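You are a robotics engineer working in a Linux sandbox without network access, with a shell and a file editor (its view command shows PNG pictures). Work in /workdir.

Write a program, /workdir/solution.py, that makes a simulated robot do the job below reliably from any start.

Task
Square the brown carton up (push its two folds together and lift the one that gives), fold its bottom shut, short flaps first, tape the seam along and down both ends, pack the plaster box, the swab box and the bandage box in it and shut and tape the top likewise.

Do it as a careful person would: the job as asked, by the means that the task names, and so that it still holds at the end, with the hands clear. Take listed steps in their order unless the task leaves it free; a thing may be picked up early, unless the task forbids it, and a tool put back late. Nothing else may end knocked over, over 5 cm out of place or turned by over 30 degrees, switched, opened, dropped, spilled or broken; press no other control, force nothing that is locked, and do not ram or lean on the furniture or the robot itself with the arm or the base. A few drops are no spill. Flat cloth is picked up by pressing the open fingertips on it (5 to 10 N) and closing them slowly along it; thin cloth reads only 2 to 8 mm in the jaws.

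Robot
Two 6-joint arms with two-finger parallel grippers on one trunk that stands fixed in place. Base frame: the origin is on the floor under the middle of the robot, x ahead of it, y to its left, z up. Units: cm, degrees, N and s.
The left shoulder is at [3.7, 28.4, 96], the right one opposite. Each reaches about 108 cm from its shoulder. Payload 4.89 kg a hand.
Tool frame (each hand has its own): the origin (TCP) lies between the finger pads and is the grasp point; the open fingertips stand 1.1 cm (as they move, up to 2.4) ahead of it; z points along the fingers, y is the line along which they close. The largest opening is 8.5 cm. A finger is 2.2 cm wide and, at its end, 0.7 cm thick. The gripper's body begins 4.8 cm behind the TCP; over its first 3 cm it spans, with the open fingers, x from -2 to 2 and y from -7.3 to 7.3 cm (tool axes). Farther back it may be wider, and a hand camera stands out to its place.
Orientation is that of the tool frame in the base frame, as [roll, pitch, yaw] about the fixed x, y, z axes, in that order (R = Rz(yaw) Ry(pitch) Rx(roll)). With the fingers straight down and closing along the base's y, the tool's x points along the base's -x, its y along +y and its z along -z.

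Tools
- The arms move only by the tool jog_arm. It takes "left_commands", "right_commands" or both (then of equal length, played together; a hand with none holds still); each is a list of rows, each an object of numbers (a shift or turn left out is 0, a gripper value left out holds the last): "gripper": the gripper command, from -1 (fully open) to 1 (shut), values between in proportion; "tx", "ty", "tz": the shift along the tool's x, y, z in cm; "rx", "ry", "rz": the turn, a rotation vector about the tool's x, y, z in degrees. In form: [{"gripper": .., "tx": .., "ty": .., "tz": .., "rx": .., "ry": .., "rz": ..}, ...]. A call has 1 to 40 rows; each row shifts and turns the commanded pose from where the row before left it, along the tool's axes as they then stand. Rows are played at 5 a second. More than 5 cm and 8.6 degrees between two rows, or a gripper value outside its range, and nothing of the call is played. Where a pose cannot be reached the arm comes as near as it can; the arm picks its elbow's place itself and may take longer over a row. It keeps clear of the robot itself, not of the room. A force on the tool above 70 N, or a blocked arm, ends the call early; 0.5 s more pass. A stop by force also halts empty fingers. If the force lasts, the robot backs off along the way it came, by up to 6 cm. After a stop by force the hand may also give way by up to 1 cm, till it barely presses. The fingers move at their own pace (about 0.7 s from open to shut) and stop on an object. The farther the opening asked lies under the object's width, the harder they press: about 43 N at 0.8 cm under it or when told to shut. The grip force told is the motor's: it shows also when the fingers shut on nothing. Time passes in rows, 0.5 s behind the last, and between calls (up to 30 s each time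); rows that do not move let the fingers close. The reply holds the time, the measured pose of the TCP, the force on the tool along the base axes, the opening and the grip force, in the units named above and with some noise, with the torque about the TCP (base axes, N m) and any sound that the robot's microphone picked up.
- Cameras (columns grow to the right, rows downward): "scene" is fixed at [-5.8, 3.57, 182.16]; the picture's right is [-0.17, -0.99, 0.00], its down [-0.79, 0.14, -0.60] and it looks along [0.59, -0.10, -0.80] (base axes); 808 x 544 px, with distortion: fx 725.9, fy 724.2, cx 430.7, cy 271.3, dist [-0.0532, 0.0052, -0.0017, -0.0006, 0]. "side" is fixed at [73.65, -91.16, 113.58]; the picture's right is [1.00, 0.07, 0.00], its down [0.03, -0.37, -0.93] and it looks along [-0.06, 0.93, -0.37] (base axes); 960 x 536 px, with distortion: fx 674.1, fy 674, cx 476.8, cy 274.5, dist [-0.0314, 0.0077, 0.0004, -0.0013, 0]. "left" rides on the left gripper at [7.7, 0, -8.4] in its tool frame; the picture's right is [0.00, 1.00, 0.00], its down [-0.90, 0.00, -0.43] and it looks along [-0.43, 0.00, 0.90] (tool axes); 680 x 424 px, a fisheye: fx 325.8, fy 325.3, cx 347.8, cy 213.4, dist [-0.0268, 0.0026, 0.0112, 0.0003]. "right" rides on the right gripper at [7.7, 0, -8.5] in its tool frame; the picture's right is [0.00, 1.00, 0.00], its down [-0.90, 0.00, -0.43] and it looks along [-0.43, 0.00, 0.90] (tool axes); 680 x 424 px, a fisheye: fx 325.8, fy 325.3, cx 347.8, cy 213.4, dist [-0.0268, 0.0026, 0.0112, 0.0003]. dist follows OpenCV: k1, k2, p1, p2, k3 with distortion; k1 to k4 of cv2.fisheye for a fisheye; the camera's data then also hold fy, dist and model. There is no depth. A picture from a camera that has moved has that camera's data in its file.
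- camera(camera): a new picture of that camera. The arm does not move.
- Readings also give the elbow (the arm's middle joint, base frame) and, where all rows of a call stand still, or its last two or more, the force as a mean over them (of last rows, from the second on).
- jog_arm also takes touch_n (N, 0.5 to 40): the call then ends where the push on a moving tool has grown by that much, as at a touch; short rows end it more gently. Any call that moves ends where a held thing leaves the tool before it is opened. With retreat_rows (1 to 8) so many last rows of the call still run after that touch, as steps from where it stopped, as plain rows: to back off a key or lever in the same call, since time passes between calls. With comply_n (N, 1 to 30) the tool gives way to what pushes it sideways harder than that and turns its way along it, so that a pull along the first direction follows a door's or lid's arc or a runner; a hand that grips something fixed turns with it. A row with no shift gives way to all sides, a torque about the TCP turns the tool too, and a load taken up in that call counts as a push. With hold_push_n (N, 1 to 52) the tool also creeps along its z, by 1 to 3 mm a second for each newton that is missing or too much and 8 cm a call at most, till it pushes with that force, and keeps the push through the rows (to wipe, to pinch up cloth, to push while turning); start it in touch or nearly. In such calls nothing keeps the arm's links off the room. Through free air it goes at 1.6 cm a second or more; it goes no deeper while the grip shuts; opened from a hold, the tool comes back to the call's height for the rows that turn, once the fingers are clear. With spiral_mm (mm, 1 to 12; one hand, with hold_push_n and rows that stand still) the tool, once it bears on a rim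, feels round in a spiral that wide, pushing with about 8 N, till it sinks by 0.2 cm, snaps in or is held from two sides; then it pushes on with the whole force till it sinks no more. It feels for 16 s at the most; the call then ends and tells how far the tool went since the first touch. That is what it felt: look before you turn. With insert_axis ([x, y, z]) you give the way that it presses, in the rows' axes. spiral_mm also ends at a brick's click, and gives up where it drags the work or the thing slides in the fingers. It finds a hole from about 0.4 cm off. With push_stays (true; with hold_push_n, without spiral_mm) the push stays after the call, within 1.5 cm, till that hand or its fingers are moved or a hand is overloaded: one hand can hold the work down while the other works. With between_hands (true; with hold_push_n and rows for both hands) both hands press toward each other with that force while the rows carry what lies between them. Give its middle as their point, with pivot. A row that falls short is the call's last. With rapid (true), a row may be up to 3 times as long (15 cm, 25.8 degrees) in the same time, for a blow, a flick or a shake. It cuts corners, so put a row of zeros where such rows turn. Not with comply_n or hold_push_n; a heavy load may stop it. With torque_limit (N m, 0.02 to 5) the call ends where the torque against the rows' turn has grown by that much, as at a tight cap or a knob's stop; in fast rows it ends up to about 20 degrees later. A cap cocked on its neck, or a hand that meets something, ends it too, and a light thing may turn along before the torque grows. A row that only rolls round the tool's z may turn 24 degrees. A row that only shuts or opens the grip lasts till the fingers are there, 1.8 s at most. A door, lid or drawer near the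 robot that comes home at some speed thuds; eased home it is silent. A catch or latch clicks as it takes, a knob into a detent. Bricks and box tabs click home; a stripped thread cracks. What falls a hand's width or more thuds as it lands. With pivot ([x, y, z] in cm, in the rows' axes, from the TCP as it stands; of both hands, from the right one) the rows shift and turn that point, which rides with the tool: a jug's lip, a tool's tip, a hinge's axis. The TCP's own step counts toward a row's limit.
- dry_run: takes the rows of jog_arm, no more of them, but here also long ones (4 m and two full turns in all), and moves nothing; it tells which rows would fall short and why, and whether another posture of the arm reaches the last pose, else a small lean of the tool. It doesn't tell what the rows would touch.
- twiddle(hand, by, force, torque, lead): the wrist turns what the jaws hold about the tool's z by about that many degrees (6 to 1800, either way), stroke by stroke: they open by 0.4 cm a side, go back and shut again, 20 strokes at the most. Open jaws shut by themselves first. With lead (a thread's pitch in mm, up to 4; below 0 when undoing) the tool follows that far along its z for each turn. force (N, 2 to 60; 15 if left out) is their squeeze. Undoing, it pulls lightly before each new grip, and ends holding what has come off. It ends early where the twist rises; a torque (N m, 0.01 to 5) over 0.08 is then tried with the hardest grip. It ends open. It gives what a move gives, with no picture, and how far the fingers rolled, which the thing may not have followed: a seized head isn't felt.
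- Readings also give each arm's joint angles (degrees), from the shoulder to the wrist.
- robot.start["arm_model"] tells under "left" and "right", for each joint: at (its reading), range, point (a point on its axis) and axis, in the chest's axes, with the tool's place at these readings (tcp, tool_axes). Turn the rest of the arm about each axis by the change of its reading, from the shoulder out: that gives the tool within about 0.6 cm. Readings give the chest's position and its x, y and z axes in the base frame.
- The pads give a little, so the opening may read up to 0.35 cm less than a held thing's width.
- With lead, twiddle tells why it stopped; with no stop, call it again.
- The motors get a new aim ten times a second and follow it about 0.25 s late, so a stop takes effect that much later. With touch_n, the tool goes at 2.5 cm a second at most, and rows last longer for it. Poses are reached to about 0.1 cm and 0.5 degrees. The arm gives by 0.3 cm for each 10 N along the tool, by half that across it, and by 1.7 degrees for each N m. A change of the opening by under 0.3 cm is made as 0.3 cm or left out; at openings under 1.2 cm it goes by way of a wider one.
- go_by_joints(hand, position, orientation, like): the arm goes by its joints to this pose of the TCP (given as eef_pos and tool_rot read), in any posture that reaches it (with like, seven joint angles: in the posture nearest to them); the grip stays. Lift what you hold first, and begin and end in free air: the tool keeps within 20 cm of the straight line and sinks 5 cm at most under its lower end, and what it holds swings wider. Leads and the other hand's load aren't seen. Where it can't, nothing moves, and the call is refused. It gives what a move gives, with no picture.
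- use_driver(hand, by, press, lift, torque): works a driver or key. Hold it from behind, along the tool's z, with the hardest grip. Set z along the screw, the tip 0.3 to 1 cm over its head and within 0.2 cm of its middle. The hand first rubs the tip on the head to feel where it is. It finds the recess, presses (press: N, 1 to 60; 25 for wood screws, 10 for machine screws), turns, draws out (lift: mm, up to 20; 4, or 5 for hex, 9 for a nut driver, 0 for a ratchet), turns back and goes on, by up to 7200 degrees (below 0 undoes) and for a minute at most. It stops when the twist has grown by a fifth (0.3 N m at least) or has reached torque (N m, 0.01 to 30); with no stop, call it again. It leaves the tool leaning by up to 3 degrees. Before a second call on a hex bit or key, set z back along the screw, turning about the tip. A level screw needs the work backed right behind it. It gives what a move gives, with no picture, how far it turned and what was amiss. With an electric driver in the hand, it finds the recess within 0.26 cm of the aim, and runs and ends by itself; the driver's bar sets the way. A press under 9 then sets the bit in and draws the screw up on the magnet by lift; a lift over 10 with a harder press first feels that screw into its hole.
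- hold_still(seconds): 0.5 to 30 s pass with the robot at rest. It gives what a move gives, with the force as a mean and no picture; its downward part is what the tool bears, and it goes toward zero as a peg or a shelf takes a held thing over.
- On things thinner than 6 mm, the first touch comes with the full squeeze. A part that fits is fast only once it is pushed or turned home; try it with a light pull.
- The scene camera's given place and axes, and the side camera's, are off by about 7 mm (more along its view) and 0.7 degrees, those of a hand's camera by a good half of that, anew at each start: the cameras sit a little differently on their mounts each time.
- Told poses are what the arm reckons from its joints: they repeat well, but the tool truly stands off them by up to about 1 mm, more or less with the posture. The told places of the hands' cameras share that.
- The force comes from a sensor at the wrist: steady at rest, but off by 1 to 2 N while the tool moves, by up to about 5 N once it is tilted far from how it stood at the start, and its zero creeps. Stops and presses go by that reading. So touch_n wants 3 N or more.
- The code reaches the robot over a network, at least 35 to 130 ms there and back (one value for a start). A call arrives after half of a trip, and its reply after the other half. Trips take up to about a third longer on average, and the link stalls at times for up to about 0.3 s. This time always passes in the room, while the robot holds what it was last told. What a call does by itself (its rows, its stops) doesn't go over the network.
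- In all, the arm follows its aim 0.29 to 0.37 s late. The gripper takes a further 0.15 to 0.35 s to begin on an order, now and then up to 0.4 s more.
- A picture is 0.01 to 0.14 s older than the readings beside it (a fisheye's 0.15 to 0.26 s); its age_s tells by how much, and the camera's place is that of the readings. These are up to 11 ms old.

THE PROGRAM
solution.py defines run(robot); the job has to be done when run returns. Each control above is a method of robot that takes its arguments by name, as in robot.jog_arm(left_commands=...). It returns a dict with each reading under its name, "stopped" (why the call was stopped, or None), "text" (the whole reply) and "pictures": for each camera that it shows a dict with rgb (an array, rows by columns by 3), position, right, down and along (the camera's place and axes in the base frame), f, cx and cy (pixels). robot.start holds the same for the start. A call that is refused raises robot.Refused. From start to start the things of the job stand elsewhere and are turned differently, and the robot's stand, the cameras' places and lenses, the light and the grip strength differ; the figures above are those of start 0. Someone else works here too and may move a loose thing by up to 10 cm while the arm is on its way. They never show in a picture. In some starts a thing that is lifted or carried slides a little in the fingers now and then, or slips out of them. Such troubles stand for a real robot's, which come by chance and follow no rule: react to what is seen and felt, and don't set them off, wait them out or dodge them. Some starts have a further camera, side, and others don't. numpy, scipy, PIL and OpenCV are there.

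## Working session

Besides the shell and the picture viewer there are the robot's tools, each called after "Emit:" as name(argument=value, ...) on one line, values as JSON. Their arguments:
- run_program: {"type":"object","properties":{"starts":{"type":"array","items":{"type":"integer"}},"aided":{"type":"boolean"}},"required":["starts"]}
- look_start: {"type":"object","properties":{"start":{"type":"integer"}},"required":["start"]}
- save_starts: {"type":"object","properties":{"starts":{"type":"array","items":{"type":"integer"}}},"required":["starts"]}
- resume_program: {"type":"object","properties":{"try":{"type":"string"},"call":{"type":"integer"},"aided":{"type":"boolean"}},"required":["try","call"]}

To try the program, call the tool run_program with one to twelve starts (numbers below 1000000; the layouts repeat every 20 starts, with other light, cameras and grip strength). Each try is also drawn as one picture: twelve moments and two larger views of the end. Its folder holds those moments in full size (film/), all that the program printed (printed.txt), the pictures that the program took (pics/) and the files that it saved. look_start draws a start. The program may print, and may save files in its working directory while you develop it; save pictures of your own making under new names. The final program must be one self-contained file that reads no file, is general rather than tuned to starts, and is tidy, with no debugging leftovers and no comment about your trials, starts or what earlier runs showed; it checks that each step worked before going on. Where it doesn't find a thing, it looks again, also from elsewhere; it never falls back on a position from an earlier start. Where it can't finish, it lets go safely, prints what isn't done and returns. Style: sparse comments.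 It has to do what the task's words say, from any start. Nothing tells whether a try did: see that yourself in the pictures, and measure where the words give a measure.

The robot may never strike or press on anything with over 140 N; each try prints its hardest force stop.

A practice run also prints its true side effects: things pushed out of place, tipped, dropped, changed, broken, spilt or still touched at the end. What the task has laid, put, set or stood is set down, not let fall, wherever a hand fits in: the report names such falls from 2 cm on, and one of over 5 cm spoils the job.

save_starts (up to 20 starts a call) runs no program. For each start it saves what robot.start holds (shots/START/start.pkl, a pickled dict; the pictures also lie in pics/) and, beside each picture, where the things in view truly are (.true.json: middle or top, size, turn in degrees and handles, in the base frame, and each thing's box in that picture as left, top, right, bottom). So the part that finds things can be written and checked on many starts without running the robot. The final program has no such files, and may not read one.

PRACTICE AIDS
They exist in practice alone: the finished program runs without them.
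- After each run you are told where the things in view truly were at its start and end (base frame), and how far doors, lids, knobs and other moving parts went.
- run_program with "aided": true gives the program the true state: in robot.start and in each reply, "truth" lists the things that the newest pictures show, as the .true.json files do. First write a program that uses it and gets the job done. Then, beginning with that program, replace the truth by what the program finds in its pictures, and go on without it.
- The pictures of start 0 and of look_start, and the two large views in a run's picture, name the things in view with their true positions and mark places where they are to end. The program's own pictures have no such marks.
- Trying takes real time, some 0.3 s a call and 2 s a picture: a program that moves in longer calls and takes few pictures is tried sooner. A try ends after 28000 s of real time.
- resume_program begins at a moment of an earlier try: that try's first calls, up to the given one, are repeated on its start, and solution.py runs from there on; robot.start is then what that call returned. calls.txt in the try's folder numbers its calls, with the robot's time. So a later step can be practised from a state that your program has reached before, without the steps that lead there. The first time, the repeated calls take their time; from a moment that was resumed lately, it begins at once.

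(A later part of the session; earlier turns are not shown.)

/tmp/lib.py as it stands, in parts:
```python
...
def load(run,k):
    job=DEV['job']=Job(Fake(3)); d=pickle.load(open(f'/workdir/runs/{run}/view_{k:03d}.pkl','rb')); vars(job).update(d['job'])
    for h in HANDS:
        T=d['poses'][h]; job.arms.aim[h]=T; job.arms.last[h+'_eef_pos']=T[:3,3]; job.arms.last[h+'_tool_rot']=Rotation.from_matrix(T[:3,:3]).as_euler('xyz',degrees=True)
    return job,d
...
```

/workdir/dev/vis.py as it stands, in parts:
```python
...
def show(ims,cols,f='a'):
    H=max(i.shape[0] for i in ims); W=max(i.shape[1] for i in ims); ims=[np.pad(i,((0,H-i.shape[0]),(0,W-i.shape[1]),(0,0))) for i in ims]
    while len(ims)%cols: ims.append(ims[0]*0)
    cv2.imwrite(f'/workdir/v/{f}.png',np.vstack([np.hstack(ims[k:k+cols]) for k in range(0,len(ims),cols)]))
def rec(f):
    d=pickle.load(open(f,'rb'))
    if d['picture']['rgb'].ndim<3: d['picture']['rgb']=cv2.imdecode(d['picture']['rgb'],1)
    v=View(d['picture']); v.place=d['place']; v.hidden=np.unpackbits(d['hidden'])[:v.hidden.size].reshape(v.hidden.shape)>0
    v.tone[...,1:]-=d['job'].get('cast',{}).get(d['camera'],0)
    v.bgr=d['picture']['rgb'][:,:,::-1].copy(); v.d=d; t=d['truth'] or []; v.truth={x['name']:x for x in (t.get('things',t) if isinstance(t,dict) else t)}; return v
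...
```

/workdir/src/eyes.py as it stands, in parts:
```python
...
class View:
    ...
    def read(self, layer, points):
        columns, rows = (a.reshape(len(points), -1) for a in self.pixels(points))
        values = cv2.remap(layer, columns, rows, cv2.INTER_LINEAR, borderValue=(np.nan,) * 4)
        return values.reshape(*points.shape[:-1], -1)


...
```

Emit:
run_program(starts=[140,141,146,149,155,163], aided=true)

```text
start 140: the program ran to its end; ended at 401 s after 150 calls; force stops 0; side effects: carton back bottom is still touched; carton front bottom is still touched; carton gun is still touched; picture: runs/058_start140/film.png
truly, at the start (base frame, cm): brown carton middle [72.1, -14.2, 72.2], turned -45.0 degrees; plaster box middle [44.4, -0.7, 73.6], turned 177.0 degrees; brown carton inside top [69.1, -17.1, 79.8], turned -45.0 degrees; swab box middle [53.0, 6.9, 73.9], turned -32.0 degrees; bandage box middle [67.6, 12.2, 73.8], turned -40.0 degrees; brown carton left bottom flap middle [63.8, -17.5, 72.8], turned to 0.0 degrees (shut 90.0, open 0.0); brown carton front bottom flap middle [66.0, -20.3, 72.2], turned to 0.0 degrees (shut 90.0, open 0.0); brown carton back bottom flap middle [76.6, -30.9, 73.1], turned to 0.0 degrees (shut 90.0, open 0.0); brown carton left wall middle [69.6, -11.7, 72.8], turned to 2.0 degrees (shut 90.0, open 0.0); brown carton left top flap middle [75.4, -5.9, 72.8], turned to 0.0 degrees (shut 90.0, open 0.0); brown carton right bottom flap middle [79.3, -33.1, 72.4], turned to -0.0 degrees (shut 90.0, open 0.0); brown carton back wall middle [82.7, -24.8, 73.1], turned to 178.0 degrees (shut 90.0, open 0.0); brown carton front top flap middle [78.2, -8.1, 72.2], turned to 0.0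 degrees (shut 90.0, open 0.0); brown carton right wall middle [85.2, -27.3, 72.4], turned to 2.0 degrees (shut 90.0, open 0.0)
truly, at the end (base frame, cm): brown carton middle [61.4, -23.6, 84.4], turned -45.0 degrees; plaster box middle [44.4, -0.7, 73.6], turned 177.0 degrees; brown carton inside top [66.8, -18.2, 88.6], turned -45.0 degrees; swab box middle [53.0, 6.9, 73.9], turned -32.0 degrees; bandage box middle [67.6, 12.2, 73.8], turned -40.0 degrees; brown carton left bottom flap middle [61.6, -13.1, 88.8], turned to 90.0 degrees (shut 90.0, open 0.0); brown carton back bottom flap middle [69.6, -15.6, 89.2], turned to 90.3 degrees (shut 90.0, open 0.0); red tape gun middle [104.3, -39.6, 79.7], turned 46.0 degrees; brown carton front bottom flap middle [64.1, -20.9, 89.2], turned to 90.3 degrees (shut 90.0, open 0.0); brown carton left wall middle [59.0, -10.3, 84.4], turned to 89.4 degrees (shut 90.0, open 0.0); brown carton back wall middle [72.4, -12.9, 84.4], turned to 90.6 degrees (shut 90.0, open 0.0); brown carton right bottom flap middle [72.1, -23.5, 88.8], turned to 90.0 degrees (shut 90.0, open 0.0); brown carton left top flap middle [59.0, -10.3, 76.1], turned to -0.0 degrees (shut 90.0, open 0.0); brown carton back top flap middle [72.3, -12.9, 75.8], turned to 0.5 degrees (shut 90.0, open 0.0); brown carton front top flap middle [61.5, -23.5, 75.8], turned to 2.1 degrees (shut 90.0, open 0.0); brown carton right wall middle [74.8, -26.2, 84.4], turned to 89.4 degrees (shut 90.0, open 0.0)
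truly, parts that move: brown carton left bottom flap turns from 90 (shut) to 0 (open) degrees: 0 at the start, 0 to 102.1 on the way, 90 at the end; brown carton front bottom flap turns from 90 (shut) to 0 (open) degrees: 0 at the start, -1.4 to 90.6 on the way, 90.3 at the end; brown carton back bottom flap turns from 90 (shut) to 0 (open) degrees: 0 at the start, -1.9 to 90.3 on the way, 90.3 at the end; brown carton left wall turns from 90 (shut) to 0 (open) degrees: 2 at the start, 2 to 134.2 on the way, 89.4 at the end; brown carton left top flap turns from 90 (shut) to 0 (open) degrees: 0 at the start, 0 to 0 on the way, -0 at the end; brown carton right bottom flap turns from 90 (shut) to 0 (open) degrees: -0 at the start, -0 to 94.1 on the way, 90 at the end; brown carton back wall turns from 90 (shut) to 0 (open) degrees: 178 at the start, 45.8 to 178 on the way, 90.6 at the end; brown carton front top flap turns from 90 (shut) to 0 (open) degrees: 0 at the start, 0 to 3.3 on the way, 2.1 at the end

start 141: the program ran to its end; ended at 704 s after 246 calls; force stops 0; side effects: carton back bottom is still touched; carton front bottom is still touched; carton gun is still touched; picture: runs/058_start141/film.png
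truly, at the start (base frame, cm): brown carton middle [52.7, -5.6, 72.2], turned -51.0 degrees; plaster box middle [29.4, 8.2, 73.6], turned 31.0 degrees; brown carton inside top [49.4, -8.2, 79.8], turned -51.0 degrees; swab box middle [42.2, 13.5, 73.9], turned 50.0 degrees; bandage box middle [49.4, 22.9, 73.8], turned 48.0 degrees; brown carton back bottom flap middle [55.3, -22.7, 73.1], turned to 0.0 degrees (shut 90.0, open 0.0); brown carton right bottom flap middle [57.8, -25.2, 72.4], turned to -0.0 degrees (shut 90.0, open 0.0); brown carton back wall middle [62.0, -17.3, 73.1], turned to 178.0 degrees (shut 90.0, open 0.0); brown carton right wall middle [64.2, -20.1, 72.4], turned to 2.0 degrees (shut 90.0, open 0.0); brown carton front bottom flap middle [45.9, -11.0, 72.2], turned to 0.0 degrees (shut 90.0, open 0.0); brown carton back top flap middle [68.8, -11.9, 73.1], turned to 0.0 degrees (shut 90.0, open 0.0); brown carton right top flap middle [70.7, -14.9, 72.4], turned to -0.0 degrees (shut 90.0, open 0.0); brown carton left bottom flap middle [44.1, -8.0, 72.8], turned to 0.0 degrees (shut 90.0, open 0.0); brown carton left wall middle [50.5, -2.8, 72.8], turned to 2.0 degrees (shut 90.0, open 0.0); brown carton left top flap middle [57.0, 2.3, 72.8], turned to 0.0 degrees (shut 90.0, open 0.0); brown carton front top flap middle [59.4, -0.2, 72.2], turned to 0.0 degrees (shut 90.0, open 0.0)
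truly, at the end (base frame, cm): brown carton middle [54.2, -24.1, 84.4], turned -41.0 degrees; plaster box middle [29.4, 8.2, 73.6], turned 31.0 degrees; brown carton inside top [59.3, -18.3, 88.6], turned -41.0 degrees; swab box middle [42.2, 13.5, 73.9], turned 50.0 degrees; bandage box middle [49.4, 22.9, 73.8], turned 48.0 degrees; brown carton left bottom flap middle [53.7, -13.1, 88.8], turned to 90.0 degrees (shut 90.0, open 0.0); brown carton back bottom flap middle [61.4, -15.0, 89.2], turned to 90.3 degrees (shut 90.0, open 0.0); red tape gun middle [96.5, -31.5, 79.7], turned 29.0 degrees; brown carton front bottom flap middle [56.8, -21.2, 89.2], turned to 90.3 degrees (shut 90.0, open 0.0); brown carton left wall middle [50.7, -10.7, 84.4], turned to 92.2 degrees (shut 90.0, open 0.0); brown carton back wall middle [63.9, -12.1, 84.4], turned to 87.8 degrees (shut 90.0, open 0.0); brown carton right bottom flap middle [64.5, -23.1, 88.8], turned to 90.0 degrees (shut 90.0, open 0.0); brown carton left top flap middle [50.7, -10.7, 76.1], turned to -0.0 degrees (shut 90.0, open 0.0); brown carton back top flap middle [63.9, -12.2, 75.8], turned to 1.4 degrees (shut 90.0, open 0.0); brown carton right wall middle [67.5, -25.5, 84.4], turned to 92.2 degrees (shut 90.0, open 0.0); brown carton front top flap middle [54.3, -24.0, 75.8], turned to 1.3 degrees (shut 90.0, open 0.0)
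truly, parts that move: brown carton back bottom flap turns from 90 (shut) to 0 (open) degrees: 0 at the start, -2.1 to 90.3 on the way, 90.3 at the end; brown carton right bottom flap turns from 90 (shut) to 0 (open) degrees: -0 at the start, -0 to 93 on the way, 90 at the end; brown carton back wall turns from 90 (shut) to 0 (open) degrees: 178 at the start, 45.6 to 178 on the way, 87.8 at the end; brown carton right wall turns from 90 (shut) to 0 (open) degrees: 2 at the start, 2 to 134.4 on the way, 92.2 at the end; brown carton front bottom flap turns from 90 (shut) to 0 (open) degrees: 0 at the start, -1.4 to 90.5 on the way, 90.3 at the end; brown carton back top flap turns from 90 (shut) to 0 (open) degrees: 0 at the start, -0.3 to 2.9 on the way, 1.4 at the end; brown carton right top flap turns from 90 (shut) to 0 (open) degrees: -0 at the start, -0.5 to -0 on the way, -0.2 at the end; brown carton left bottom flap turns from 90 (shut) to 0 (open) degrees: 0 at the start, 0 to 100.2 on the way, 90 at the end

start 146: the program ran to its end; ended at 304 s after 105 calls; force stops 0; side effects: none; picture: runs/058_start146/film.png
truly, at the start (base frame, cm): brown carton middle [71.4, -2.4, 72.2], turned -50.0 degrees; plaster box middle [41.8, 16.6, 73.6], turned -44.0 degrees; brown carton inside top [68.2, -5.1, 79.8], turned -50.0 degrees; swab box middle [49.7, 25.5, 73.9], turned -54.0 degrees; bandage box middle [64.3, 27.5, 73.8], turned -132.0 degrees; brown carton left bottom flap middle [62.8, -5.0, 72.8], turned to 0.0 degrees (shut 90.0, open 0.0); brown carton front bottom flap middle [64.8, -7.9, 72.2], turned to 0.0 degrees (shut 90.0, open 0.0); brown carton back bottom flap middle [74.4, -19.5, 73.1], turned to 0.0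 degrees (shut 90.0, open 0.0); brown carton left wall middle [69.2, 0.3, 72.8], turned to 2.0 degrees (shut 90.0, open 0.0); brown carton right bottom flap middle [76.9, -21.9, 72.4], turned to -0.0 degrees (shut 90.0, open 0.0); brown carton back wall middle [81.0, -14.0, 73.1], turned to 178.0 degrees (shut 90.0, open 0.0); brown carton right wall middle [83.3, -16.7, 72.4], turned to 2.0 degrees (shut 90.0, open 0.0); brown carton left top flap middle [75.5, 5.5, 72.8], turned to 0.0 degrees (shut 90.0, open 0.0); brown carton front top flap middle [78.1, 3.1, 72.2], turned to 0.0 degrees (shut 90.0, open 0.0); brown carton back top flap middle [87.6, -8.4, 73.1], turned to 0.0 degrees (shut 90.0, open 0.0)
truly, at the end (base frame, cm): brown carton middle [61.2, -9.0, 84.4], turned -43.0 degrees; plaster box middle [41.8, 16.6, 73.6], turned -44.0 degrees; brown carton inside top [66.4, -3.4, 88.6], turned -43.0 degrees; swab box middle [49.7, 25.5, 73.9], turned -54.0 degrees; bandage box middle [64.3, 27.5, 73.8], turned -132.0 degrees; brown carton left bottom flap middle [61.0, 1.6, 89.0], turned to 87.3 degrees (shut 90.0, open 0.0); brown carton back bottom flap middle [69.7, 0.0, 91.6], turned to 51.8 degrees (shut 90.0, open 0.0); brown carton front bottom flap middle [63.3, -6.8, 91.6], turned to 52.1 degrees (shut 90.0, open 0.0); brown carton left wall middle [58.3, 4.2, 84.4], turned to 89.7 degrees (shut 90.0, open 0.0); brown carton right bottom flap middle [71.9, -8.4, 89.0], turned to 87.3 degrees (shut 90.0, open 0.0); brown carton back wall middle [71.7, 2.2, 84.4], turned to 90.3 degrees (shut 90.0, open 0.0); brown carton right wall middle [74.7, -11.0, 84.4], turned to 89.7 degrees (shut 90.0, open 0.0); brown carton left top flap middle [58.3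, 4.2, 76.2], turned to -0.0 degrees (shut 90.0, open 0.0); brown carton back top flap middle [71.6, 2.1, 75.8], turned to 2.0 degrees (shut 90.0, open 0.0); brown carton front top flap middle [61.2, -9.0, 75.8], turned to 0.1 degrees (shut 90.0, open 0.0); brown carton right top flap middle [74.7, -11.0, 76.2], turned to -0.0 degrees (shut 90.0, open 0.0)
truly, parts that move: brown carton left bottom flap turns from 90 (shut) to 0 (open) degrees: 0 at the start, 0 to 100.6 on the way, 87.3 at the end; brown carton front bottom flap turns from 90 (shut) to 0 (open) degrees: 0 at the start, -1.4 to 90.5 on the way, 52.1 at the end; brown carton back bottom flap turns from 90 (shut) to 0 (open) degrees: 0 at the start, -4.1 to 90.3 on the way, 51.8 at the end; brown carton left wall turns from 90 (shut) to 0 (open) degrees: 2 at the start, 2 to 134.3 on the way, 89.7 at the end; brown carton right bottom flap turns from 90 (shut) to 0 (open) degrees: -0 at the start, -0 to 92.9 on the way, 87.3 at the end; brown carton back wall turns from 90 (shut) to 0 (open) degrees: 178 at the start, 45.7 to 178 on the way, 90.3 at the end; brown carton right wall turns from 90 (shut) to 0 (open) degrees: 2 at the start, 2 to 134.3 on the way, 89.7 at the end; brown carton left top flap turns from 90 (shut) to 0 (open) degrees: 0 at the start, 0 to 0 on the way, -0 at the end
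Stopped: no way for the arms to drag the gun. Not done: shut and tape its bottom, turn it over, pack the plaster box, pack the swab box, pack the bandage box, shut and tape its top.
303.8 capped

start 149: the program ran to its end; ended at 674 s after 246 calls; force stops 0; side effects: carton back top is still touched; carton front top is still touched; carton gun is still touched; picture: runs/058_start149/film.png
truly, at the start (base frame, cm): brown carton middle [75.0, -13.7, 72.2], turned -35.0 degrees; plaster box middle [48.2, 4.8, 73.6], turned -97.0 degrees; brown carton inside top [72.6, -17.2, 79.8], turned -35.0 degrees; swab box middle [58.9, 9.9, 73.9], turned -44.0 degrees; bandage box middle [69.1, 14.5, 73.8], turned -7.0 degrees; brown carton left bottom flap middle [67.4, -18.4, 72.8], turned to 0.0 degrees (shut 90.0, open 0.0); brown carton front bottom flap middle [70.0, -20.8, 72.2], turned to 0.0 degrees (shut 90.0, open 0.0); brown carton back bottom flap middle [82.3, -29.4, 73.1], turned to 0.0 degrees (shut 90.0, open 0.0); brown carton left wall middle [72.1, -11.7, 72.8], turned to 2.0 degrees (shut 90.0, open 0.0); brown carton right bottom flap middle [85.4, -31.1, 72.4], turned to -0.0 degrees (shut 90.0, open 0.0); brown carton back wall middle [87.2, -22.3, 73.1], turned to 178.0 degrees (shut 90.0, open 0.0); brown carton left top flap middle [76.9, -5.0, 72.8], turned to 0.0 degrees (shut 90.0, open 0.0); brown carton right wall middle [90.1, -24.4, 72.4], turned to 2.0 degrees (shut 90.0, open 0.0); brown carton front top flap middle [80.0, -6.7, 72.2], turned to 0.0 degrees (shut 90.0, open 0.0); carton leaflet middle [97.6, 0.7, 85.3], turned -45.0 degrees
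truly, at the end (base frame, cm): brown carton middle [79.3, -11.7, 77.0], turned -49.0 degrees; plaster box middle [76.6, -20.2, 74.3], turned 131.0 degrees; brown carton inside top [73.5, -16.7, 72.8], turned -49.0 degrees; swab box middle [69.9, -12.9, 74.6], turned -49.0 degrees; bandage box middle [76.2, -19.9, 77.7], turned -49.0 degrees; brown carton left top flap middle [68.7, -11.1, 81.4], turned to 89.7 degrees (shut 90.0, open 0.0); brown carton back top flap middle [70.6, -19.3, 81.8], turned to 90.0 degrees (shut 90.0, open 0.0); brown carton front top flap middle [76.4, -14.2, 81.8], turned to 89.4 degrees (shut 90.0, open 0.0); red tape gun middle [109.2, -31.3, 79.8], turned 40.0 degrees; brown carton left wall middle [66.2, -8.2, 77.0], turned to 89.7 degrees (shut 90.0, open 0.0); brown carton back wall middle [67.7, -21.8, 77.0], turned to 90.3 degrees (shut 90.0, open 0.0); brown carton left bottom flap middle [68.7, -11.1, 72.5], turned to 89.7 degrees (shut 90.0, open 0.0); brown carton right top flap middle [78.3, -22.3, 81.4], turned to 89.7 degrees (shut 90.0, open 0.0); brown carton back bottom flap middle [70.6, -19.3, 72.2], turned to 90.0 degrees (shut 90.0, open 0.0); brown carton front bottom flap middle [76.4, -14.2, 72.2], turned to 90.0 degrees (shut 90.0, open 0.0); brown carton right bottom flap middle [78.3, -22.3, 72.5], turned to 89.7 degrees (shut 90.0, open 0.0)
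truly, parts that move: brown carton left bottom flap turns from 90 (shut) to 0 (open) degrees: 0 at the start, 0 to 99 on the way, 89.7 at the end; brown carton front bottom flap turns from 90 (shut) to 0 (open) degrees: 0 at the start, 0 to 90.7 on the way, 90 at the end; brown carton back bottom flap turns from 90 (shut) to 0 (open) degrees: 0 at the start, 0 to 90.3 on the way, 90 at the end; brown carton left wall turns from 90 (shut) to 0 (open) degrees: 2 at the start, 2 to 134.5 on the way, 89.7 at the end; brown carton right bottom flap turns from 90 (shut) to 0 (open) degrees: -0 at the start, -0 to 98.2 on the way, 89.7 at the end; brown carton back wall turns from 90 (shut) to 0 (open) degrees: 178 at the start, 45.5 to 178 on the way, 90.3 at the end; brown carton left top flap turns from 90 (shut) to 0 (open) degrees: 0 at the start, 0 to 97 on the way, 89.7 at the end; brown carton right wall turns from 90 (shut) to 0 (open) degrees: 2 at the start, 2 to 134.5 on the way, 89.7 at the end

start 155: the program ran to its end; ended at 505 s after 186 calls; force stops 0; side effects: carton back bottom is still touched; carton front bottom is still touched; carton gun is still touched; picture: runs/058_start155/film.png
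truly, at the start (base frame, cm): brown carton middle [77.5, -16.9, 72.2], turned -53.0 degrees; plaster box middle [51.9, 0.7, 73.6], turned 175.0 degrees; brown carton inside top [74.2, -19.5, 79.8], turned -53.0 degrees; swab box middle [56.8, 11.8, 73.9], turned -46.0 degrees; bandage box middle [69.6, 14.1, 73.8], turned 120.0 degrees; brown carton front bottom flap middle [70.6, -22.2, 72.2], turned to 0.0 degrees (shut 90.0, open 0.0); brown carton left bottom flap middle [68.8, -19.1, 72.8], turned to 0.0 degrees (shut 90.0, open 0.0); brown carton back bottom flap middle [79.7, -34.1, 73.1], turned to 0.0 degrees (shut 90.0, open 0.0); brown carton left wall middle [75.4, -14.1, 72.8], turned to 2.0 degrees (shut 90.0, open 0.0); brown carton right bottom flap middle [82.1, -36.7, 72.4], turned to -0.0 degrees (shut 90.0, open 0.0); brown carton back wall middle [86.6, -28.9, 73.1], turned to 178.0 degrees (shut 90.0, open 0.0); brown carton right wall middle [88.7, -31.7, 72.4], turned to 2.0 degrees (shut 90.0, open 0.0); brown carton left top flap middle [82.0, -9.2, 72.8], turned to 0.0 degrees (shut 90.0, open 0.0); brown carton front top flap middle [84.4, -11.7, 72.2], turned to 0.0 degrees (shut 90.0, open 0.0); brown carton back top flap middle [93.4, -23.7, 73.1], turned to 0.0 degrees (shut 90.0, open 0.0); brown carton right top flap middle [95.3, -26.7, 72.4], turned to -0.0 degrees (shut 90.0, open 0.0)
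truly, at the end (base frame, cm): brown carton middle [66.4, -21.1, 84.4], turned -42.0 degrees; plaster box middle [51.8, 0.8, 73.6], turned 175.0 degrees; brown carton inside top [71.6, -15.4, 88.6], turned -42.0 degrees; swab box middle [56.8, 11.8, 73.9], turned -46.0 degrees; bandage box middle [69.6, 14.1, 73.8], turned 120.0 degrees; brown carton left bottom flap middle [66.1, -10.5, 88.8], turned to 90.0 degrees (shut 90.0, open 0.0); brown carton back bottom flap middle [74.2, -12.6, 89.2], turned to 90.3 degrees (shut 90.0, open 0.0); brown carton front bottom flap middle [69.0, -18.3, 89.2], turned to 90.3 degrees (shut 90.0, open 0.0); red tape gun middle [108.5, -34.5, 79.8], turned 46.0 degrees; brown carton left wall middle [63.3, -7.9, 84.4], turned to 89.8 degrees (shut 90.0, open 0.0); brown carton back wall middle [76.8, -9.8, 84.4], turned to 90.2 degrees (shut 90.0, open 0.0); brown carton right bottom flap middle [77.0, -20.4, 88.8], turned to 90.0 degrees (shut 90.0, open 0.0); brown carton left top flap middle [63.3, -7.9, 76.1], turned to 0.1 degrees (shut 90.0, open 0.0); brown carton back top flap middle [76.7, -9.9, 75.8], turned to 1.9 degrees (shut 90.0, open 0.0); brown carton front top flap middle [66.5, -21.0, 75.8], turned to 1.7 degrees (shut 90.0, open 0.0); brown carton right wall middle [79.8, -23.0, 84.4], turned to 89.8 degrees (shut 90.0, open 0.0)
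truly, parts that move: brown carton front bottom flap turns from 90 (shut) to 0 (open) degrees: 0 at the start, -1.3 to 90.4 on the way, 90.3 at the end; brown carton left bottom flap turns from 90 (shut) to 0 (open) degrees: 0 at the start, 0 to 100.3 on the way, 90 at the end; brown carton back bottom flap turns from 90 (shut) to 0 (open) degrees: 0 at the start, -1.5 to 90.3 on the way, 90.3 at the end; brown carton left wall turns from 90 (shut) to 0 (open) degrees: 2 at the start, 2 to 134.8 on the way, 89.8 at the end; brown carton right bottom flap turns from 90 (shut) to 0 (open) degrees: -0 at the start, -0 to 92.5 on the way, 90 at the end; brown carton back wall turns from 90 (shut) to 0 (open) degrees: 178 at the start, 45.2 to 178 on the way, 90.2 at the end; brown carton right wall turns from 90 (shut) to 0 (open) degrees: 2 at the start, 2 to 134.8 on the way, 89.8 at the end; brown carton left top flap turns from 90 (shut) to 0 (open) degrees: 0 at the start, 0 to 0.1 on the way, 0.1 at the end

start 163: the program ran to its end; ended at 640 s after 255 calls; force stops 0; side effects: carton gun on the floor; picture: runs/058_start163/film.png
truly, at the start (base frame, cm): brown carton middle [40.9, -14.1, 72.2], turned -99.0 degrees; plaster box middle [31.5, 13.5, 73.6], turned -103.0 degrees; brown carton inside top [36.8, -13.4, 79.8], turned -99.0 degrees; swab box middle [41.6, 7.5, 73.9], turned -87.0 degrees; bandage box middle [52.6, 12.3, 73.8], turned 164.0 degrees; carton leaflet middle [64.5, -23.2, 85.3], turned -90.0 degrees; brown carton back top flap middle [47.2, -30.2, 73.1], turned to 0.0 degrees (shut 90.0, open 0.0); brown carton right top flap middle [46.2, -33.6, 72.4], turned to -0.0 degrees (shut 90.0, open 0.0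); brown carton back wall middle [38.6, -28.9, 73.1], turned to 178.0 degrees (shut 90.0, open 0.0); brown carton right wall middle [38.1, -32.4, 72.4], turned to 2.0 degrees (shut 90.0, open 0.0); brown carton front top flap middle [49.5, -15.4, 72.2], turned to 0.0 degrees (shut 90.0, open 0.0); brown carton left top flap middle [49.6, -11.9, 72.8], turned to 0.0 degrees (shut 90.0, open 0.0); brown carton left wall middle [41.5, -10.6, 72.8], turned to 2.0 degrees (shut 90.0, open 0.0); red tape gun middle [50.3, -56.7, 74.9], turned -9.0 degrees; brown carton back bottom flap middle [30.1, -27.6, 73.1], turned to 0.0 degrees (shut 90.0, open 0.0); brown carton right bottom flap middle [29.9, -31.1, 72.4], turned to -0.0 degrees (shut 90.0, open 0.0)
truly, at the end (base frame, cm): brown carton middle [27.9, -6.5, 84.4], turned -109.0 degrees; plaster box middle [31.5, 13.5, 73.6], turned -103.0 degrees; brown carton inside top [35.2, -8.9, 88.6], turned -109.0 degrees; swab box middle [41.7, 7.7, 73.9], turned -87.0 degrees; bandage box middle [52.0, 14.1, 73.8], turned -179.0 degrees; brown carton back bottom flap middle [39.6, -10.4, 91.6], turned to 51.8 degrees (shut 90.0, open 0.0); brown carton front bottom flap middle [30.8, -7.4, 91.6], turned to 51.8 degrees (shut 90.0, open 0.0); brown carton left bottom flap middle [37.5, -1.9, 89.0], turned to 87.1 degrees (shut 90.0, open 0.0); brown carton right bottom flap middle [32.8, -15.9, 89.0], turned to 87.1 degrees (shut 90.0, open 0.0); brown carton left wall middle [38.8, 1.7, 84.4], turned to 89.9 degrees (shut 90.0, open 0.0); brown carton back wall middle [42.5, -11.4, 84.4], turned to 90.1 degrees (shut 90.0, open 0.0); brown carton right wall middle [31.6, -19.5, 84.4], turned to 89.9 degrees (shut 90.0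, open 0.0); brown carton left top flap middle [38.7, 1.6, 76.2], turned to 1.2 degrees (shut 90.0, open 0.0); brown carton back top flap middle [42.4, -11.3, 75.8], turned to 1.3 degrees (shut 90.0, open 0.0); brown carton front top flap middle [28.0, -6.5, 75.8], turned to 1.4 degrees (shut 90.0, open 0.0); brown carton right top flap middle [31.7, -19.4, 76.2], turned to 1.8 degrees (shut 90.0, open 0.0)
truly, parts that move: brown carton back top flap turns from 90 (shut) to 0 (open) degrees: 0 at the start, -0.4 to 12 on the way, 1.3 at the end; brown carton right top flap turns from 90 (shut) to 0 (open) degrees: -0 at the start, -0 to 2.1 on the way, 1.8 at the end; brown carton back wall turns from 90 (shut) to 0 (open) degrees: 178 at the start, 45 to 178 on the way, 90.1 at the end; brown carton right wall turns from 90 (shut) to 0 (open) degrees: 2 at the start, 2 to 135 on the way, 89.9 at the end; brown carton front top flap turns from 90 (shut) to 0 (open) degrees: 0 at the start, -0.4 to 4.2 on the way, 1.4 at the end; brown carton left top flap turns from 90 (shut) to 0 (open) degrees: 0 at the start, 0 to 1.3 on the way, 1.2 at the end; brown carton left wall turns from 90 (shut) to 0 (open) degrees: 2 at the start, 2 to 135 on the way, 89.9 at the end; brown carton back bottom flap turns from 90 (shut) to 0 (open) degrees: 0 at the start, -1.5 to 90.3 on the way, 51.8 at the end
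Stopped: cannot find the tape gun. Not done: shut and tape its bottom, turn it over, pack the plaster box, pack the swab box, pack the bandage box, shut and tape its top.
639.9 capped
```

```bash
cd /workdir && for s in 140 141 146 149 155 163; do echo "== $s"; grep -E "DROP|GOT IT|fallen|tape gun|shift the gun [01]|drag|shifted|lifted|TROUBLE|FAILED" runs/058_start$s/log.txt | cut -c1-130 | head -42; done
```

```text
== 140
SEE #5 red tape gun at [33.1 -9.9] 90 err [ 0.54 -0.14] 0.5 0.98 
SEE #14 red tape gun at [ 33.3 -10.1] 90 err [ 0.36 -0.27] 0.2 1.0 
SEE #15 red tape gun at [ 33.2 -10.7] 90 err [-0.24 -0.2 ] 0.2 1.0 
GOT IT 1 176.1
DROP k 10 tilt 63 from [ 20. -14.  23.] 2.2
[tape gun down] t=195.8 stopped in row 7 (right hand): the force on the tool changed by as much as was asked; the commanded pose n
SEE #18 red tape gun at [33.7 -9.1] 90 err [ 1.36 -0.68] 0.2 1.0 
    moved red tape gun [1.1 0.4 0. ] tilt 0 t None
SEE #19 red tape gun at [33.6 -9.7] 90 err [-0.31 -0.14] 0.0 1.0 
GOT IT 2 226.7
DROP k 10 tilt 63 from [ 20. -13.  23.] 2.2
[tape gun down] t=246.0 stopped in row 6 (right hand): the force on the tool changed by as much as was asked; the commanded pose n
SEE #22 red tape gun at [33.5 -9.3] 90 err [0.09 0.  ] 0.2 1.0 
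SEE #23 red tape gun at [33.4 -9.9] 90 err [-0.34 -0.16] 0.2 1.0 
GOT IT 3 276.6
DROP k 9 tilt 54 from [ 22. -12.  21.] 2.2
[TROUBLE the roller is not on the seam] t=320.3   | l [-5.1   6.7  19.79] F [-6.5 -0.2 18.8] g 0.0 | r [-18.5    0.08  33.43] F [ 
    moved red tape gun [-46.4  32.8  28.4] tilt 90 t None
[tape gun down] t=334.8 stopped in row 3 (right hand): the force on the tool changed by as much as was asked; the commanded pose n
SEE #31 red tape gun at [33.3 -9.4] 90 err [56.38  7.87] 88.2 1.0 
    moved red tape gun [ 46.3 -32.8 -28.4] tilt 0 t None
SEE #32 red tape gun at [ 33.4 -10. ] 90 err [-0.28 -0.16] 0.0 1.0 
GOT IT 4 400.6
== 141
SEE #5 red tape gun at [34.2 -6.5] 72 err [ 0.29 -0.13] 0.2 0.89 
SEE #14 red tape gun at [34.4 -6.3] 71 err [ 0.47 -0.31] -0.3 1.0 
SEE #15 red tape gun at [33.9 -7.5] 71 err [-0.74 -0.14] -0.5 0.81 
SEE #16 red tape gun at [34.3 -6.3] 72 err [ 0.51 -0.21] 0.0 1.0 
GOT IT 1 187.0
DROP k 14 tilt 88 from [ 16. -17.  33.] 0.0
[tape gun down] t=197.6  thud | l [-5.75  0.31 18.77] F [ 3.  -1.9 19.8] g 8.7 | r [14.4  -0.02 39.22] F [-0.1  0.9  0.7] g 0.0
SEE #19 red tape gun at [ 39.9 -23.9] 154 err [-14.49 -11.04] 82.0 0.17 
SEE #20 red tape gun at [ 37.  -25.1] 158 err [-16.55  -8.68] 86.5 0.51 
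SEE red tape gun none
SEE red tape gun none
SEE #23 red tape gun at [ 36.3 -25.1] 162 err [-16.76  -8.  ] -89.8 0.42 
SEE #26 fallen [ 39.2 -21.1   4.9] [-96. -21. 170.] 0.69
SEE #29 fallen [ 37.  -26.7   3.4] [ 84.   1. 168.] 0.87
plan shift the gun 0.44 {'right': ((-90, 35), -9.5, 0, -1), 'left': None}
[gun lifted] t=291.0   | l [-5.91  0.09 18.78] F [ 1.1 -1.3 20.3] g 8.73 | r [49.99 -5.45  5.21] F [-0.1 -0.9 -3.6] g 3.37
[gun shifted] t=302.0 stopped in row 16 (right hand): the force on the tool changed by as much as was asked; the commanded pose no
SEE #30 red tape gun at [36.6 -7.5] 18 err [ 0.06 -2.73] -53.7 0.33 
SEE #31 red tape gun at [36.5 -7.9] 18 err [-0.36 -2.78] -53.7 0.33 
SEE #32 red tape gun at [36.2 -6.9] 10 err [ 0.52 -2.15] -61.5 0.28 
SEE #33 red tape gun at [36.5 -7.5] 17 err [ 0.04 -2.71] -54.2 0.33 
SEE #34 red tape gun at [36.4 -8. ] 18 err [-0.44 -2.77] -53.7 0.33 
SEE #37 fallen [36.  -7.3  6.5] [-163.  -10.   38.] 0.86
plan shift the gun 0.11 {'right': ((180, -105), -9.5, 20, -1), 'left': None}
plan shift the gun 0.84 {'right': ((180, -105), -7, 0, -1), 'left': None}
[gun lifted] t=369.6   | l [-5.91  0.14 18.78] F [ 0.4 -1.4 20.3] g 8.73 | r [32.51 11.    5.96] F [-0.6 -0.2 -4.8] g 2.18
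[gun shifted] t=375.5 stopped in row 9 (right hand): the force on the tool changed by as much as was asked; the commanded pose now
    moved red tape gun [-5.1 -0.1  2. ] tilt 90 t None
SEE red tape gun none
SEE red tape gun none
SEE red tape gun none
SEE red tape gun none
SEE red tape gun none
SEE #45 fallen [ 32.6 -12.    5.1] [-90. -21.  48.] 0.76
SEE #48 fallen [ 32.9 -11.1   4.7] [-90. -18.  50.] 0.72
plan shift the gun 0.08 {'right': ((90, -35), -9.5, 40, 1), 'left': None}
plan shift the gun 1.0 {'right': ((90, -35), -12.5, -20, -1), 'left': None}
[gun lifted] t=465.5   | l [-5.9   0.14 18.77] F [ 1.1 -1.8 20.5] g 8.73 | r [25.86  1.65  5.42] F [-0.4 -0.8 -3.4] g 3.37
[gun shifted] t=471.8 stopped in row 8 (right hand): the force on the tool changed by as much as was asked; the commanded pose now
SEE #49 red tape gun at [34.  -6.8] 52 err [ 5.02 -0.54] 3.0 1.0 
    moved red tape gun [ 4.5  0.1 -2. ] tilt 0 t None
SEE #50 red tape gun at [33.2 -7.9] 51 err [-0.81 -0.19] -0.2 0.59 
== 146
SEE #5 red tape gun at [32.7 -5.3] 83 err [ 0.23 -0.36] 0.5 0.91 
SEE #14 red tape gun at [32.7 -5. ] 82 err [ 0.52 -0.28] -0.5 1.0 
SEE #15 red tape gun at [32.5 -6.2] 82 err [-0.72 -0.22] -0.7 1.0 
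SEE #16 red tape gun at [32.7 -5.2] 82 err [ 0.24 -0.33] -0.5 1.0 
GOT IT 1 185.9
DROP k 8 tilt 46 from [25. -9. 19.] 0.0
[tape gun down] t=194.2   | l [-5.89  0.21 18.87] F [ 2.5 -1.9 19. ] g 8.68 | r [27.23  5.04 23.6 ] F [0.4 0.4 0.2] g 0.0
SEE red tape gun none
SEE red tape gun none
SEE red tape gun none
SEE red tape gun none
SEE red tape gun none
SEE #26 fallen [2.5 3.1 4.8] [163.  42. 102.] 0.62
SEE #29 fallen [ 7.6 -6.2  3.5] [-79. -25.  -8.] 0.76
SEE #32 fallen [6.1 1.3 2.4] [135.  61.  44.] 0.57
plan drag the gun -0.42 {'right': (-1, 30, 45), 'left': None}
FAILED
== 149
SEE #5 red tape gun at [32.5 -3.9] 86 err [-0.02  0.47] 0.8 0.84 
SEE #16 red tape gun at [32.8 -4.2] 85 err [-0.22  0.07] 0.0 1.0 
plan shift the gun 1.0 {'right': ((0, 0), -9.5, 40, 1), 'left': None}
[gun lifted] t=203.6   | l [-3.62 -0.12 18.72] F [ 2.2 -0.6 19. ] g 8.77 | r [39.36  5.52  5.69] F [-2.2 -0.2 -3.6] g 2.21
[gun shifted] t=209.7 stopped in row 11 (right hand): the force on the tool changed by as much as was asked; the commanded pose no
SEE #17 red tape gun at [31.2 -5.9] 85 err [-2.12  1.58] 0.2 1.0 
    moved red tape gun [-2.5 -0.1  0. ] tilt 0 t None
SEE #18 red tape gun at [31.2 -5.8] 86 err [-0.03  0.04] 0.5 0.96 
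GOT IT 1 238.6
DROP k 3 tilt 0 from [31. -6.  5.] 0.0
[tape gun down] t=244.9   | l [-3.63 -0.13 18.72] F [ 1.5 -0.7 19.5] g 8.77 | r [36.24  7.97 10.43] F [-1.4 -0.3  2.1] g 0.0
SEE #21 red tape gun at [31.5 -6.8] 90 err [-0.99 -0.34] 4.5 1.0 
    moved red tape gun [-0.4 -1.   0. ] tilt 0 t None
SEE #22 red tape gun at [31.5 -6.7] 90 err [0.09 0.15] 0.2 0.98 
GOT IT 2 274.1
DROP k 12 tilt 77 from [ 18. -14.  28.] 2.21
[tape gun down] t=292.9 stopped in row 7 (right hand): the force on the tool changed by as much as was asked; the commanded pose n
SEE #25 red tape gun at [31.5 -4. ] 84 err [2.78 0.11] -6.0 1.0 
    moved red tape gun [2.  2.1 0. ] tilt 0 t None
SEE #26 red tape gun at [31.5 -3.8] 84 err [0.04 0.06] 0.0 1.0 
GOT IT 3 322.7
DROP k 11 tilt 71 from [ 20. -12.  26.] 2.21
[tape gun down] t=387.8 stopped in row 8 (right hand): the force on the tool changed by as much as was asked; the commanded pose n
SEE #51 red tape gun at [31.1 -5.3] 85 err [-1.49  0.34] 0.8 1.0 
    moved red tape gun [-1.2 -0.6  0. ] tilt 0 t None
SEE #52 red tape gun at [31.1 -5. ] 85 err [0.1  0.06] 0.2 0.98 
GOT IT 4 674.1
== 155
SEE #5 red tape gun at [32.6 -7.6] 92 err [-0.19  0.08] -0.2 0.85 
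SEE #14 red tape gun at [32.7 -7.5] 92 err [-0.11 -0.03] -0.5 1.0 
SEE #15 red tape gun at [32.6 -7.7] 92 err [-0.3   0.14] -0.2 1.0 
GOT IT 1 180.5
DROP k 12 tilt 77 from [ 17. -15.  28.] 2.2
[tape gun down] t=200.5   | l [-5.34 -0.13 18.69] F [ 2.9 -0.3 19.1] g 8.76 | r [41.43  9.57  2.94] F [0.2 1.2 3.1] g 2.2
SEE #18 red tape gun at [33. -6.] 91 err [ 1.39 -0.4 ] -1.0 1.0 
plan shift the gun 1.0 {'right': ((0, 0), -9.5, 40, 1), 'left': None}
[gun lifted] t=231.8   | l [-5.22 -0.24 18.68] F [-0.3 -0.7 20.2] g 8.76 | r [41.58  6.85  5.87] F [-0.5  1.2 -3.8] g 2.2
[gun shifted] t=237.9 stopped in row 11 (right hand): the force on the tool changed by as much as was asked; the commanded pose no
SEE #19 red tape gun at [32.5 -7.6] 92 err [-0.19  0.15] -0.2 1.0 
SEE #20 red tape gun at [32.4 -7.6] 92 err [-0.13  0.17] -0.2 0.99 
GOT IT 2 267.0
DROP k 3 tilt 0 from [33. -7.  5.] 0.0
[tape gun down] t=273.1   | l [-5.22 -0.24 18.68] F [ 0.9 -0.4 19.9] g 8.76 | r [38.67  9.36 10.49] F [0.1 1.6 0.1] g 0.0
SEE #23 red tape gun at [33.7 -8.7] 102 err [-1.21 -1.09] 9.5 1.0 
plan shift the gun 0.8 {'right': ((0, 0), -12.5, 60, 1), 'left': None}
[gun lifted] t=304.0   | l [-5.27 -0.28 18.69] F [ 2.8 -0.4 20. ] g 8.8 | r [44.74  1.75  5.89] F [-1.   1.6 -4.1] g 2.2
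[gun shifted] t=309.9 stopped in row 10 (right hand): the force on the tool changed by as much as was asked; the commanded pose no
SEE #24 red tape gun at [32.7 -7.6] 91 err [-0.1  -0.12] -0.8 1.0 
SEE #25 red tape gun at [32.5 -7.6] 91 err [-0.25  0.16] -0.8 1.0 
GOT IT 3 339.3
DROP k 13 tilt 83 from [ 15. -16.  30.] 2.2
[TROUBLE the roller is not on the seam] t=364.8   | l [-5.37 -0.28 18.68] F [-4.3 -0.5 20.3] g 8.8 | r [ 5.72  0.02 36.36] F [10.8
    moved red tape gun [-27.3  10.5  21.1] tilt 95 t None
[tape gun down] t=378.5 stopped in row 5 (right hand): the force on the tool changed by as much as was asked; the commanded pose n
SEE #35 red tape gun at [32.7  1.7] 91 err [29.75 16.51] 81.8 1.0 
plan shift the gun 0.34 {'right': ((0, 0), -12.5, 60, 1), 'left': None}
[gun lifted] t=469.2   | l [-5.24  0.3  18.83] F [ 1.9 -0.9 20.9] g 8.64 | r [42.25  7.69  5.77] F [-1.   2.3 -3.9] g 2.2
[gun shifted] t=475.2 stopped in row 10 (right hand): the force on the tool changed by as much as was asked; the commanded pose no
SEE #36 red tape gun at [32.7 -7.7] 92 err [28.19  7.27] 82.2 1.0 
    moved red tape gun [ 27.2 -10.5 -21.1] tilt 0 t None
SEE #37 red tape gun at [32.5 -7.7] 92 err [-0.29  0.14] -0.5 1.0 
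GOT IT 4 504.5
== 163
SEE #5 red tape gun at [33.7 -4.5] 82 err [ 0.11 -0.32] 0.8 0.98 
SEE #16 red tape gun at [33.6 -4.4] 81 err [ 0.21 -0.27] 0.0 1.0 
plan shift the gun 1.0 {'right': ((0, 0), -7, 0, -1), 'left': None}
[gun lifted] t=200.6   | l [-5.58  0.12 18.8 ] F [ 3.3 -1.9 18.7] g 8.72 | r [ 30.77 -27.04   5.88] F [-0.3 -0.  -4.4] g 2.2
[gun shifted] t=206.7 stopped in row 11 (right hand): the force on the tool changed by as much as was asked; the commanded pose no
SEE #17 red tape gun at [34.7 -2. ] 82 err [ 2.69 -0.94] 0.5 1.0 
    moved red tape gun [ 2.4 -1.1  0. ] tilt 0 t None
SEE #18 red tape gun at [34.4 -2.3] 81 err [-0.17 -0.01] -1.0 1.0 
GOT IT 1 230.8
DROP k 14 tilt 87 from [ 6. -0. 32.] 0.0
[tape gun down] t=241.5  thud | l [-5.65  0.13 18.77] F [ 1.6 -1.6 18.7] g 8.72 | r [14.17  0.06 38.9 ] F [2.5 1.5 1.6] g 0.0
SEE #21 red tape gun at [36.3 -4.4] 158 err [-1.95 -2.18] 76.0 0.22 
SEE #22 red tape gun at [34.7 -4.2] 161 err [-1.99 -0.6 ] 79.0 0.42 
SEE red tape gun none
SEE #24 red tape gun at [32.  -3.4] 161 err [-1.5   2.18] 78.8 0.16 
SEE #25 red tape gun at [33.2 -5.3] 167 err [-3.24  0.76] 84.8 0.44 
SEE #28 fallen [34.6 -1.3  4.6] [-90. -21. 173.] 0.72
SEE #31 fallen [34.6 -1.1  4.4] [-96. -17. 170.] 0.88
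plan shift the gun 1.0 {'right': ((90, -35), -7, 20, -1), 'left': None}
[gun lifted] t=333.1   | l [-5.23  0.15 18.75] F [ 0.7 -1.1 19.2] g 8.75 | r [ 40.29 -27.64   6.65] F [ 0.   1.1 -3.6] g 3.35
[gun shifted] t=339.4 stopped in row 12 (right hand): the force on the tool changed by as much as was asked; the commanded pose no
SEE #32 red tape gun at [36.8 -2.7] 79 err [-0.21 -2.45] -3.0 1.0 
    moved red tape gun [-0.7 -2.1  0. ] tilt 0 t None
SEE #33 red tape gun at [36.7 -3.1] 79 err [-0.17 -0.19] -0.5 1.0 
GOT IT 2 364.6
DROP k 11 tilt 69 from [15. -0. 25.] 2.2
[tape gun down] t=383.4 stopped in row 8 (right hand): the force on the tool changed by as much as was asked; the commanded pose n
SEE #36 red tape gun at [34.9 -0.6] 81 err [1.87 1.98] 2.0 1.0 
    moved red tape gun [2.1 1.8 0. ] tilt 0 t None
SEE #37 red tape gun at [34.7 -1. ] 81 err [-0.27 -0.05] -0.2 1.0 
GOT IT 3 414.2
DROP k 7 tilt 37 from [25.  0. 16.] 2.2
[TROUBLE stopped in row 30 (right hand): the held thing left the tool; the commanded pose is now the measured one] t=455.6 stopped
    moved red tape gun [-18.9  49.1  22.5] tilt 161 t None
[tape gun down] t=461.7  thud thud | l [-5.59  6.18 31.01] F [ 1.7 -2.8 -0.1] g 0.35 | r [ 9.86  0.   41.25] F [2.  1.3 2.2] g 0.0
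SEE red tape gun none
SEE red tape gun none
SEE red tape gun none
SEE red tape gun none
SEE red tape gun none
SEE fallen none
SEE fallen none
```

```bash
cd /workdir; ls runs/058_start146/ | tail -12 | tr '\n' ' '; cat dev/vis.py | head -40; python3 - <<'E'
import pickle,cv2,numpy as np,glob
ims=[]
for k in (25,27,28,29,30,31):
    d=pickle.load(open(f'runs/058_start146/view_{k:03d}.pkl','rb'))
    p=d['picture'] if 'picture' in d else None
    print(d.keys()) if k==25 else None
    ims.append(cv2.resize(np.asarray(p['rgb']),None,fx=.6,fy=.6))
cv2.imwrite('v/a.png',np.vstack([np.hstack(ims[:3]),np.hstack(ims[3:])])[...,::-1])
E
```

```text
view_024.pkl view_025.pkl view_026.pkl view_027.pkl view_028.pkl view_029.pkl view_030.pkl view_031.pkl view_032.pkl view_033.pkl view_034.pkl view_035.pkl import sys,pickle,time; sys.path.insert(0,'/workdir/dev')
from fake import LAY
exec(''.join(open(f'/workdir/src/{n}.py').read() for n in ('core','eyes')))
np.set_printoptions(precision=2,suppress=True,linewidth=200)
def start(i): return pickle.load(open(f'/workdir/shots/{i}/start.pkl','rb'))
def tpose(s,h):
    T=shift(s[h+'_eef_pos']); T[:3,:3]=Rotation.from_euler('xyz',s[h+'_tool_rot'],degrees=True).as_matrix(); return T
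def draw(im,view,model,T,col=(0,255,0),k=1):
    for a,b,n1,n2 in model:
        P=apply(T,[a,b]); r=P.mean(0)-view.place
        if min((T[:3,:3]@n1)@r,(T[:3,:3]@n2)@r)<0:
            u,v=view.pixels(P); cv2.polylines(im,[np.int32((np.c_[u,v]*k+(k-1)/2)*8)],False,col,1,cv2.LINE_AA,3)
import json,glob
def pic(path):
    d=json.load(open(path.replace('.png','.json'))); d['rgb']=cv2.imread(path)[:,:,::-1].copy(); return d
def show(ims,cols,f='a'):
    H=max(i.shape[0] for i in ims); W=max(i.shape[1] for i in ims); ims=[np.pad(i,((0,H-i.shape[0]),(0,W-i.shape[1]),(0,0))) for i in ims]
    while len(ims)%cols: ims.append(ims[0]*0)
    cv2.imwrite(f'/workdir/v/{f}.png',np.vstack([np.hstack(ims[k:k+cols]) for k in range(0,len(ims),cols)]))
def rec(f):
    d=pickle.load(open(f,'rb'))
    if d['picture']['rgb'].ndim<3: d['picture']['rgb']=cv2.imdecode(d['picture']['rgb'],1)
    v=View(d['picture']); v.place=d['place']; v.hidden=np.unpackbits(d['hidden'])[:v.hidden.size].reshape(v.hidden.shape)>0
    v.tone[...,1:]-=d['job'].get('cast',{}).get(d['camera'],0)
    v.bgr=d['picture']['rgb'][:,:,::-1].copy(); v.d=d; t=d['truth'] or []; v.truth={x['name']:x for x in (t.get('things',t) if isinstance(t,dict) else t)}; return v
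def recs(run): return [rec(f) for f in sorted(glob.glob(f'/workdir/runs/{run}/view_*.pkl'))]
def shade(v):
    im=v.bgr.copy(); cs,_=cv2.findContours(np.uint8(v.hidden),cv2.RETR_LIST,cv2.CHAIN_APPROX_NONE); cv2.drawContours(im,cs,-1,(255,0,255),1); return im
def ortho(v,F,z,img,u0=-16,u1=31,v0=-16,v1=16,k=9,grid=0):
    U,Vv=np.meshgrid(np.arange(u0,u1,1/k),np.arange(v1,v0,-1/k))
    c,r=v.pixels(apply(F,np.dstack([U,Vv,U*0+z]))); im=cv2.remap(img,c,r,cv2.INTER_CUBIC)
    if grid:
        for u in range(int(np.ceil(u0/grid))*grid,int(u1)+1,grid):
            for w in range(int(np.ceil(v0/grid))*grid,int(v1)+1,grid): cv2.circle(im,(int((u-u0)*k),int((v1-w)*k)),2 if u==0 or w==0 else 1,(0,255,0),-1)
    return im
dict_keys(['camera', 'picture', 'place', 'hidden', 'time', 'truth', 'poses', 'job'])Traceback (most recent call last):
  File "<stdin>", line 8, in <module>
    return _nx.concatenate(arrs, 1, dtype=dtype, casting=casting)
           ~~~~~~~~~~~~~~~^^^^^^^^^^^^^^^^^^^^^^^^^^^^^^^^^^^^^^^
ValueError: all the input array dimensions except for the concatenation axis must match exactly, but along dimension 0, the array at index 0 has size 221755 and the array at index 1 has size 250970
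```

View /workdir/v/a.png

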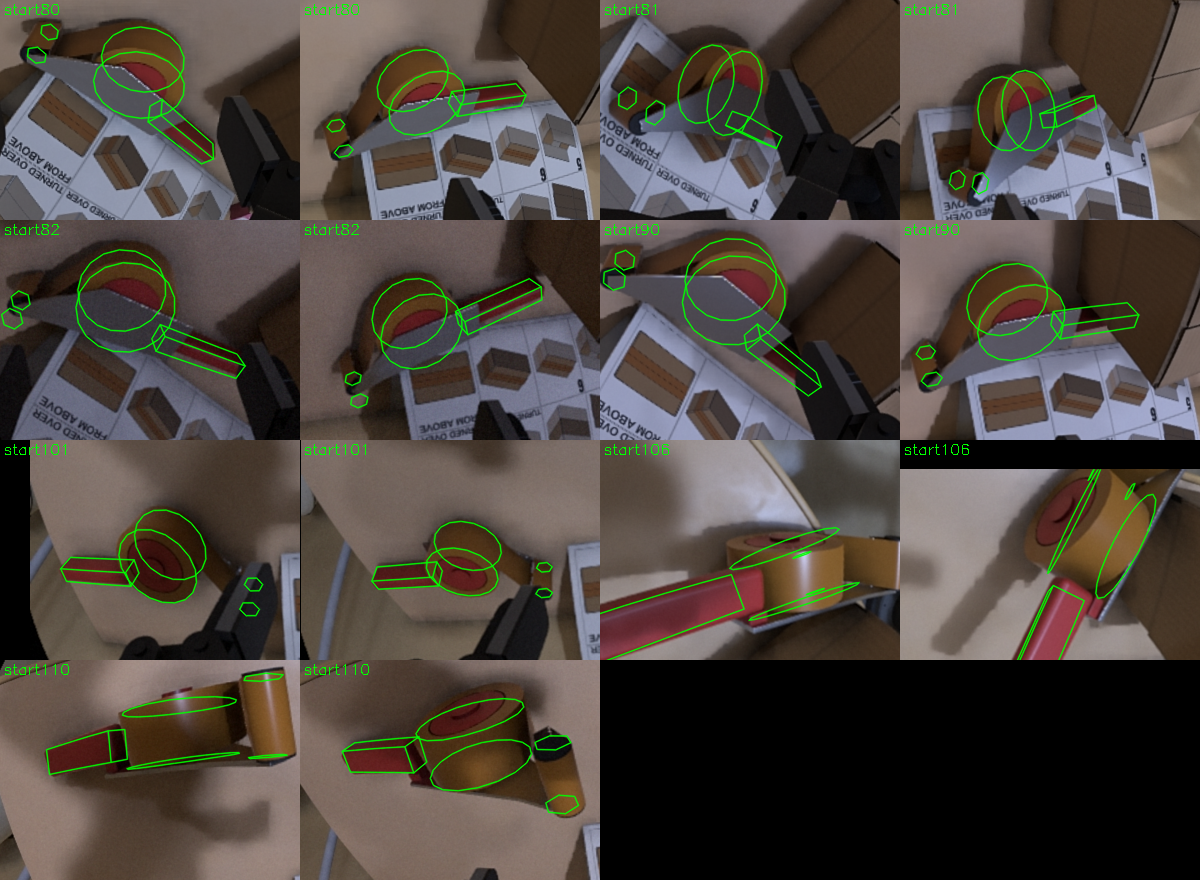

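```bash
cd /workdir && python3 - <<'E'
exec(open('dev/vis.py').read())
ims=[cv2.resize(rec(f'runs/058_start146/view_{k:03d}.pkl').bgr,None,fx=.55,fy=.55) for k in (27,28,29,30,31,32)]
show(ims,3)
E
```

```text
(no output)
```

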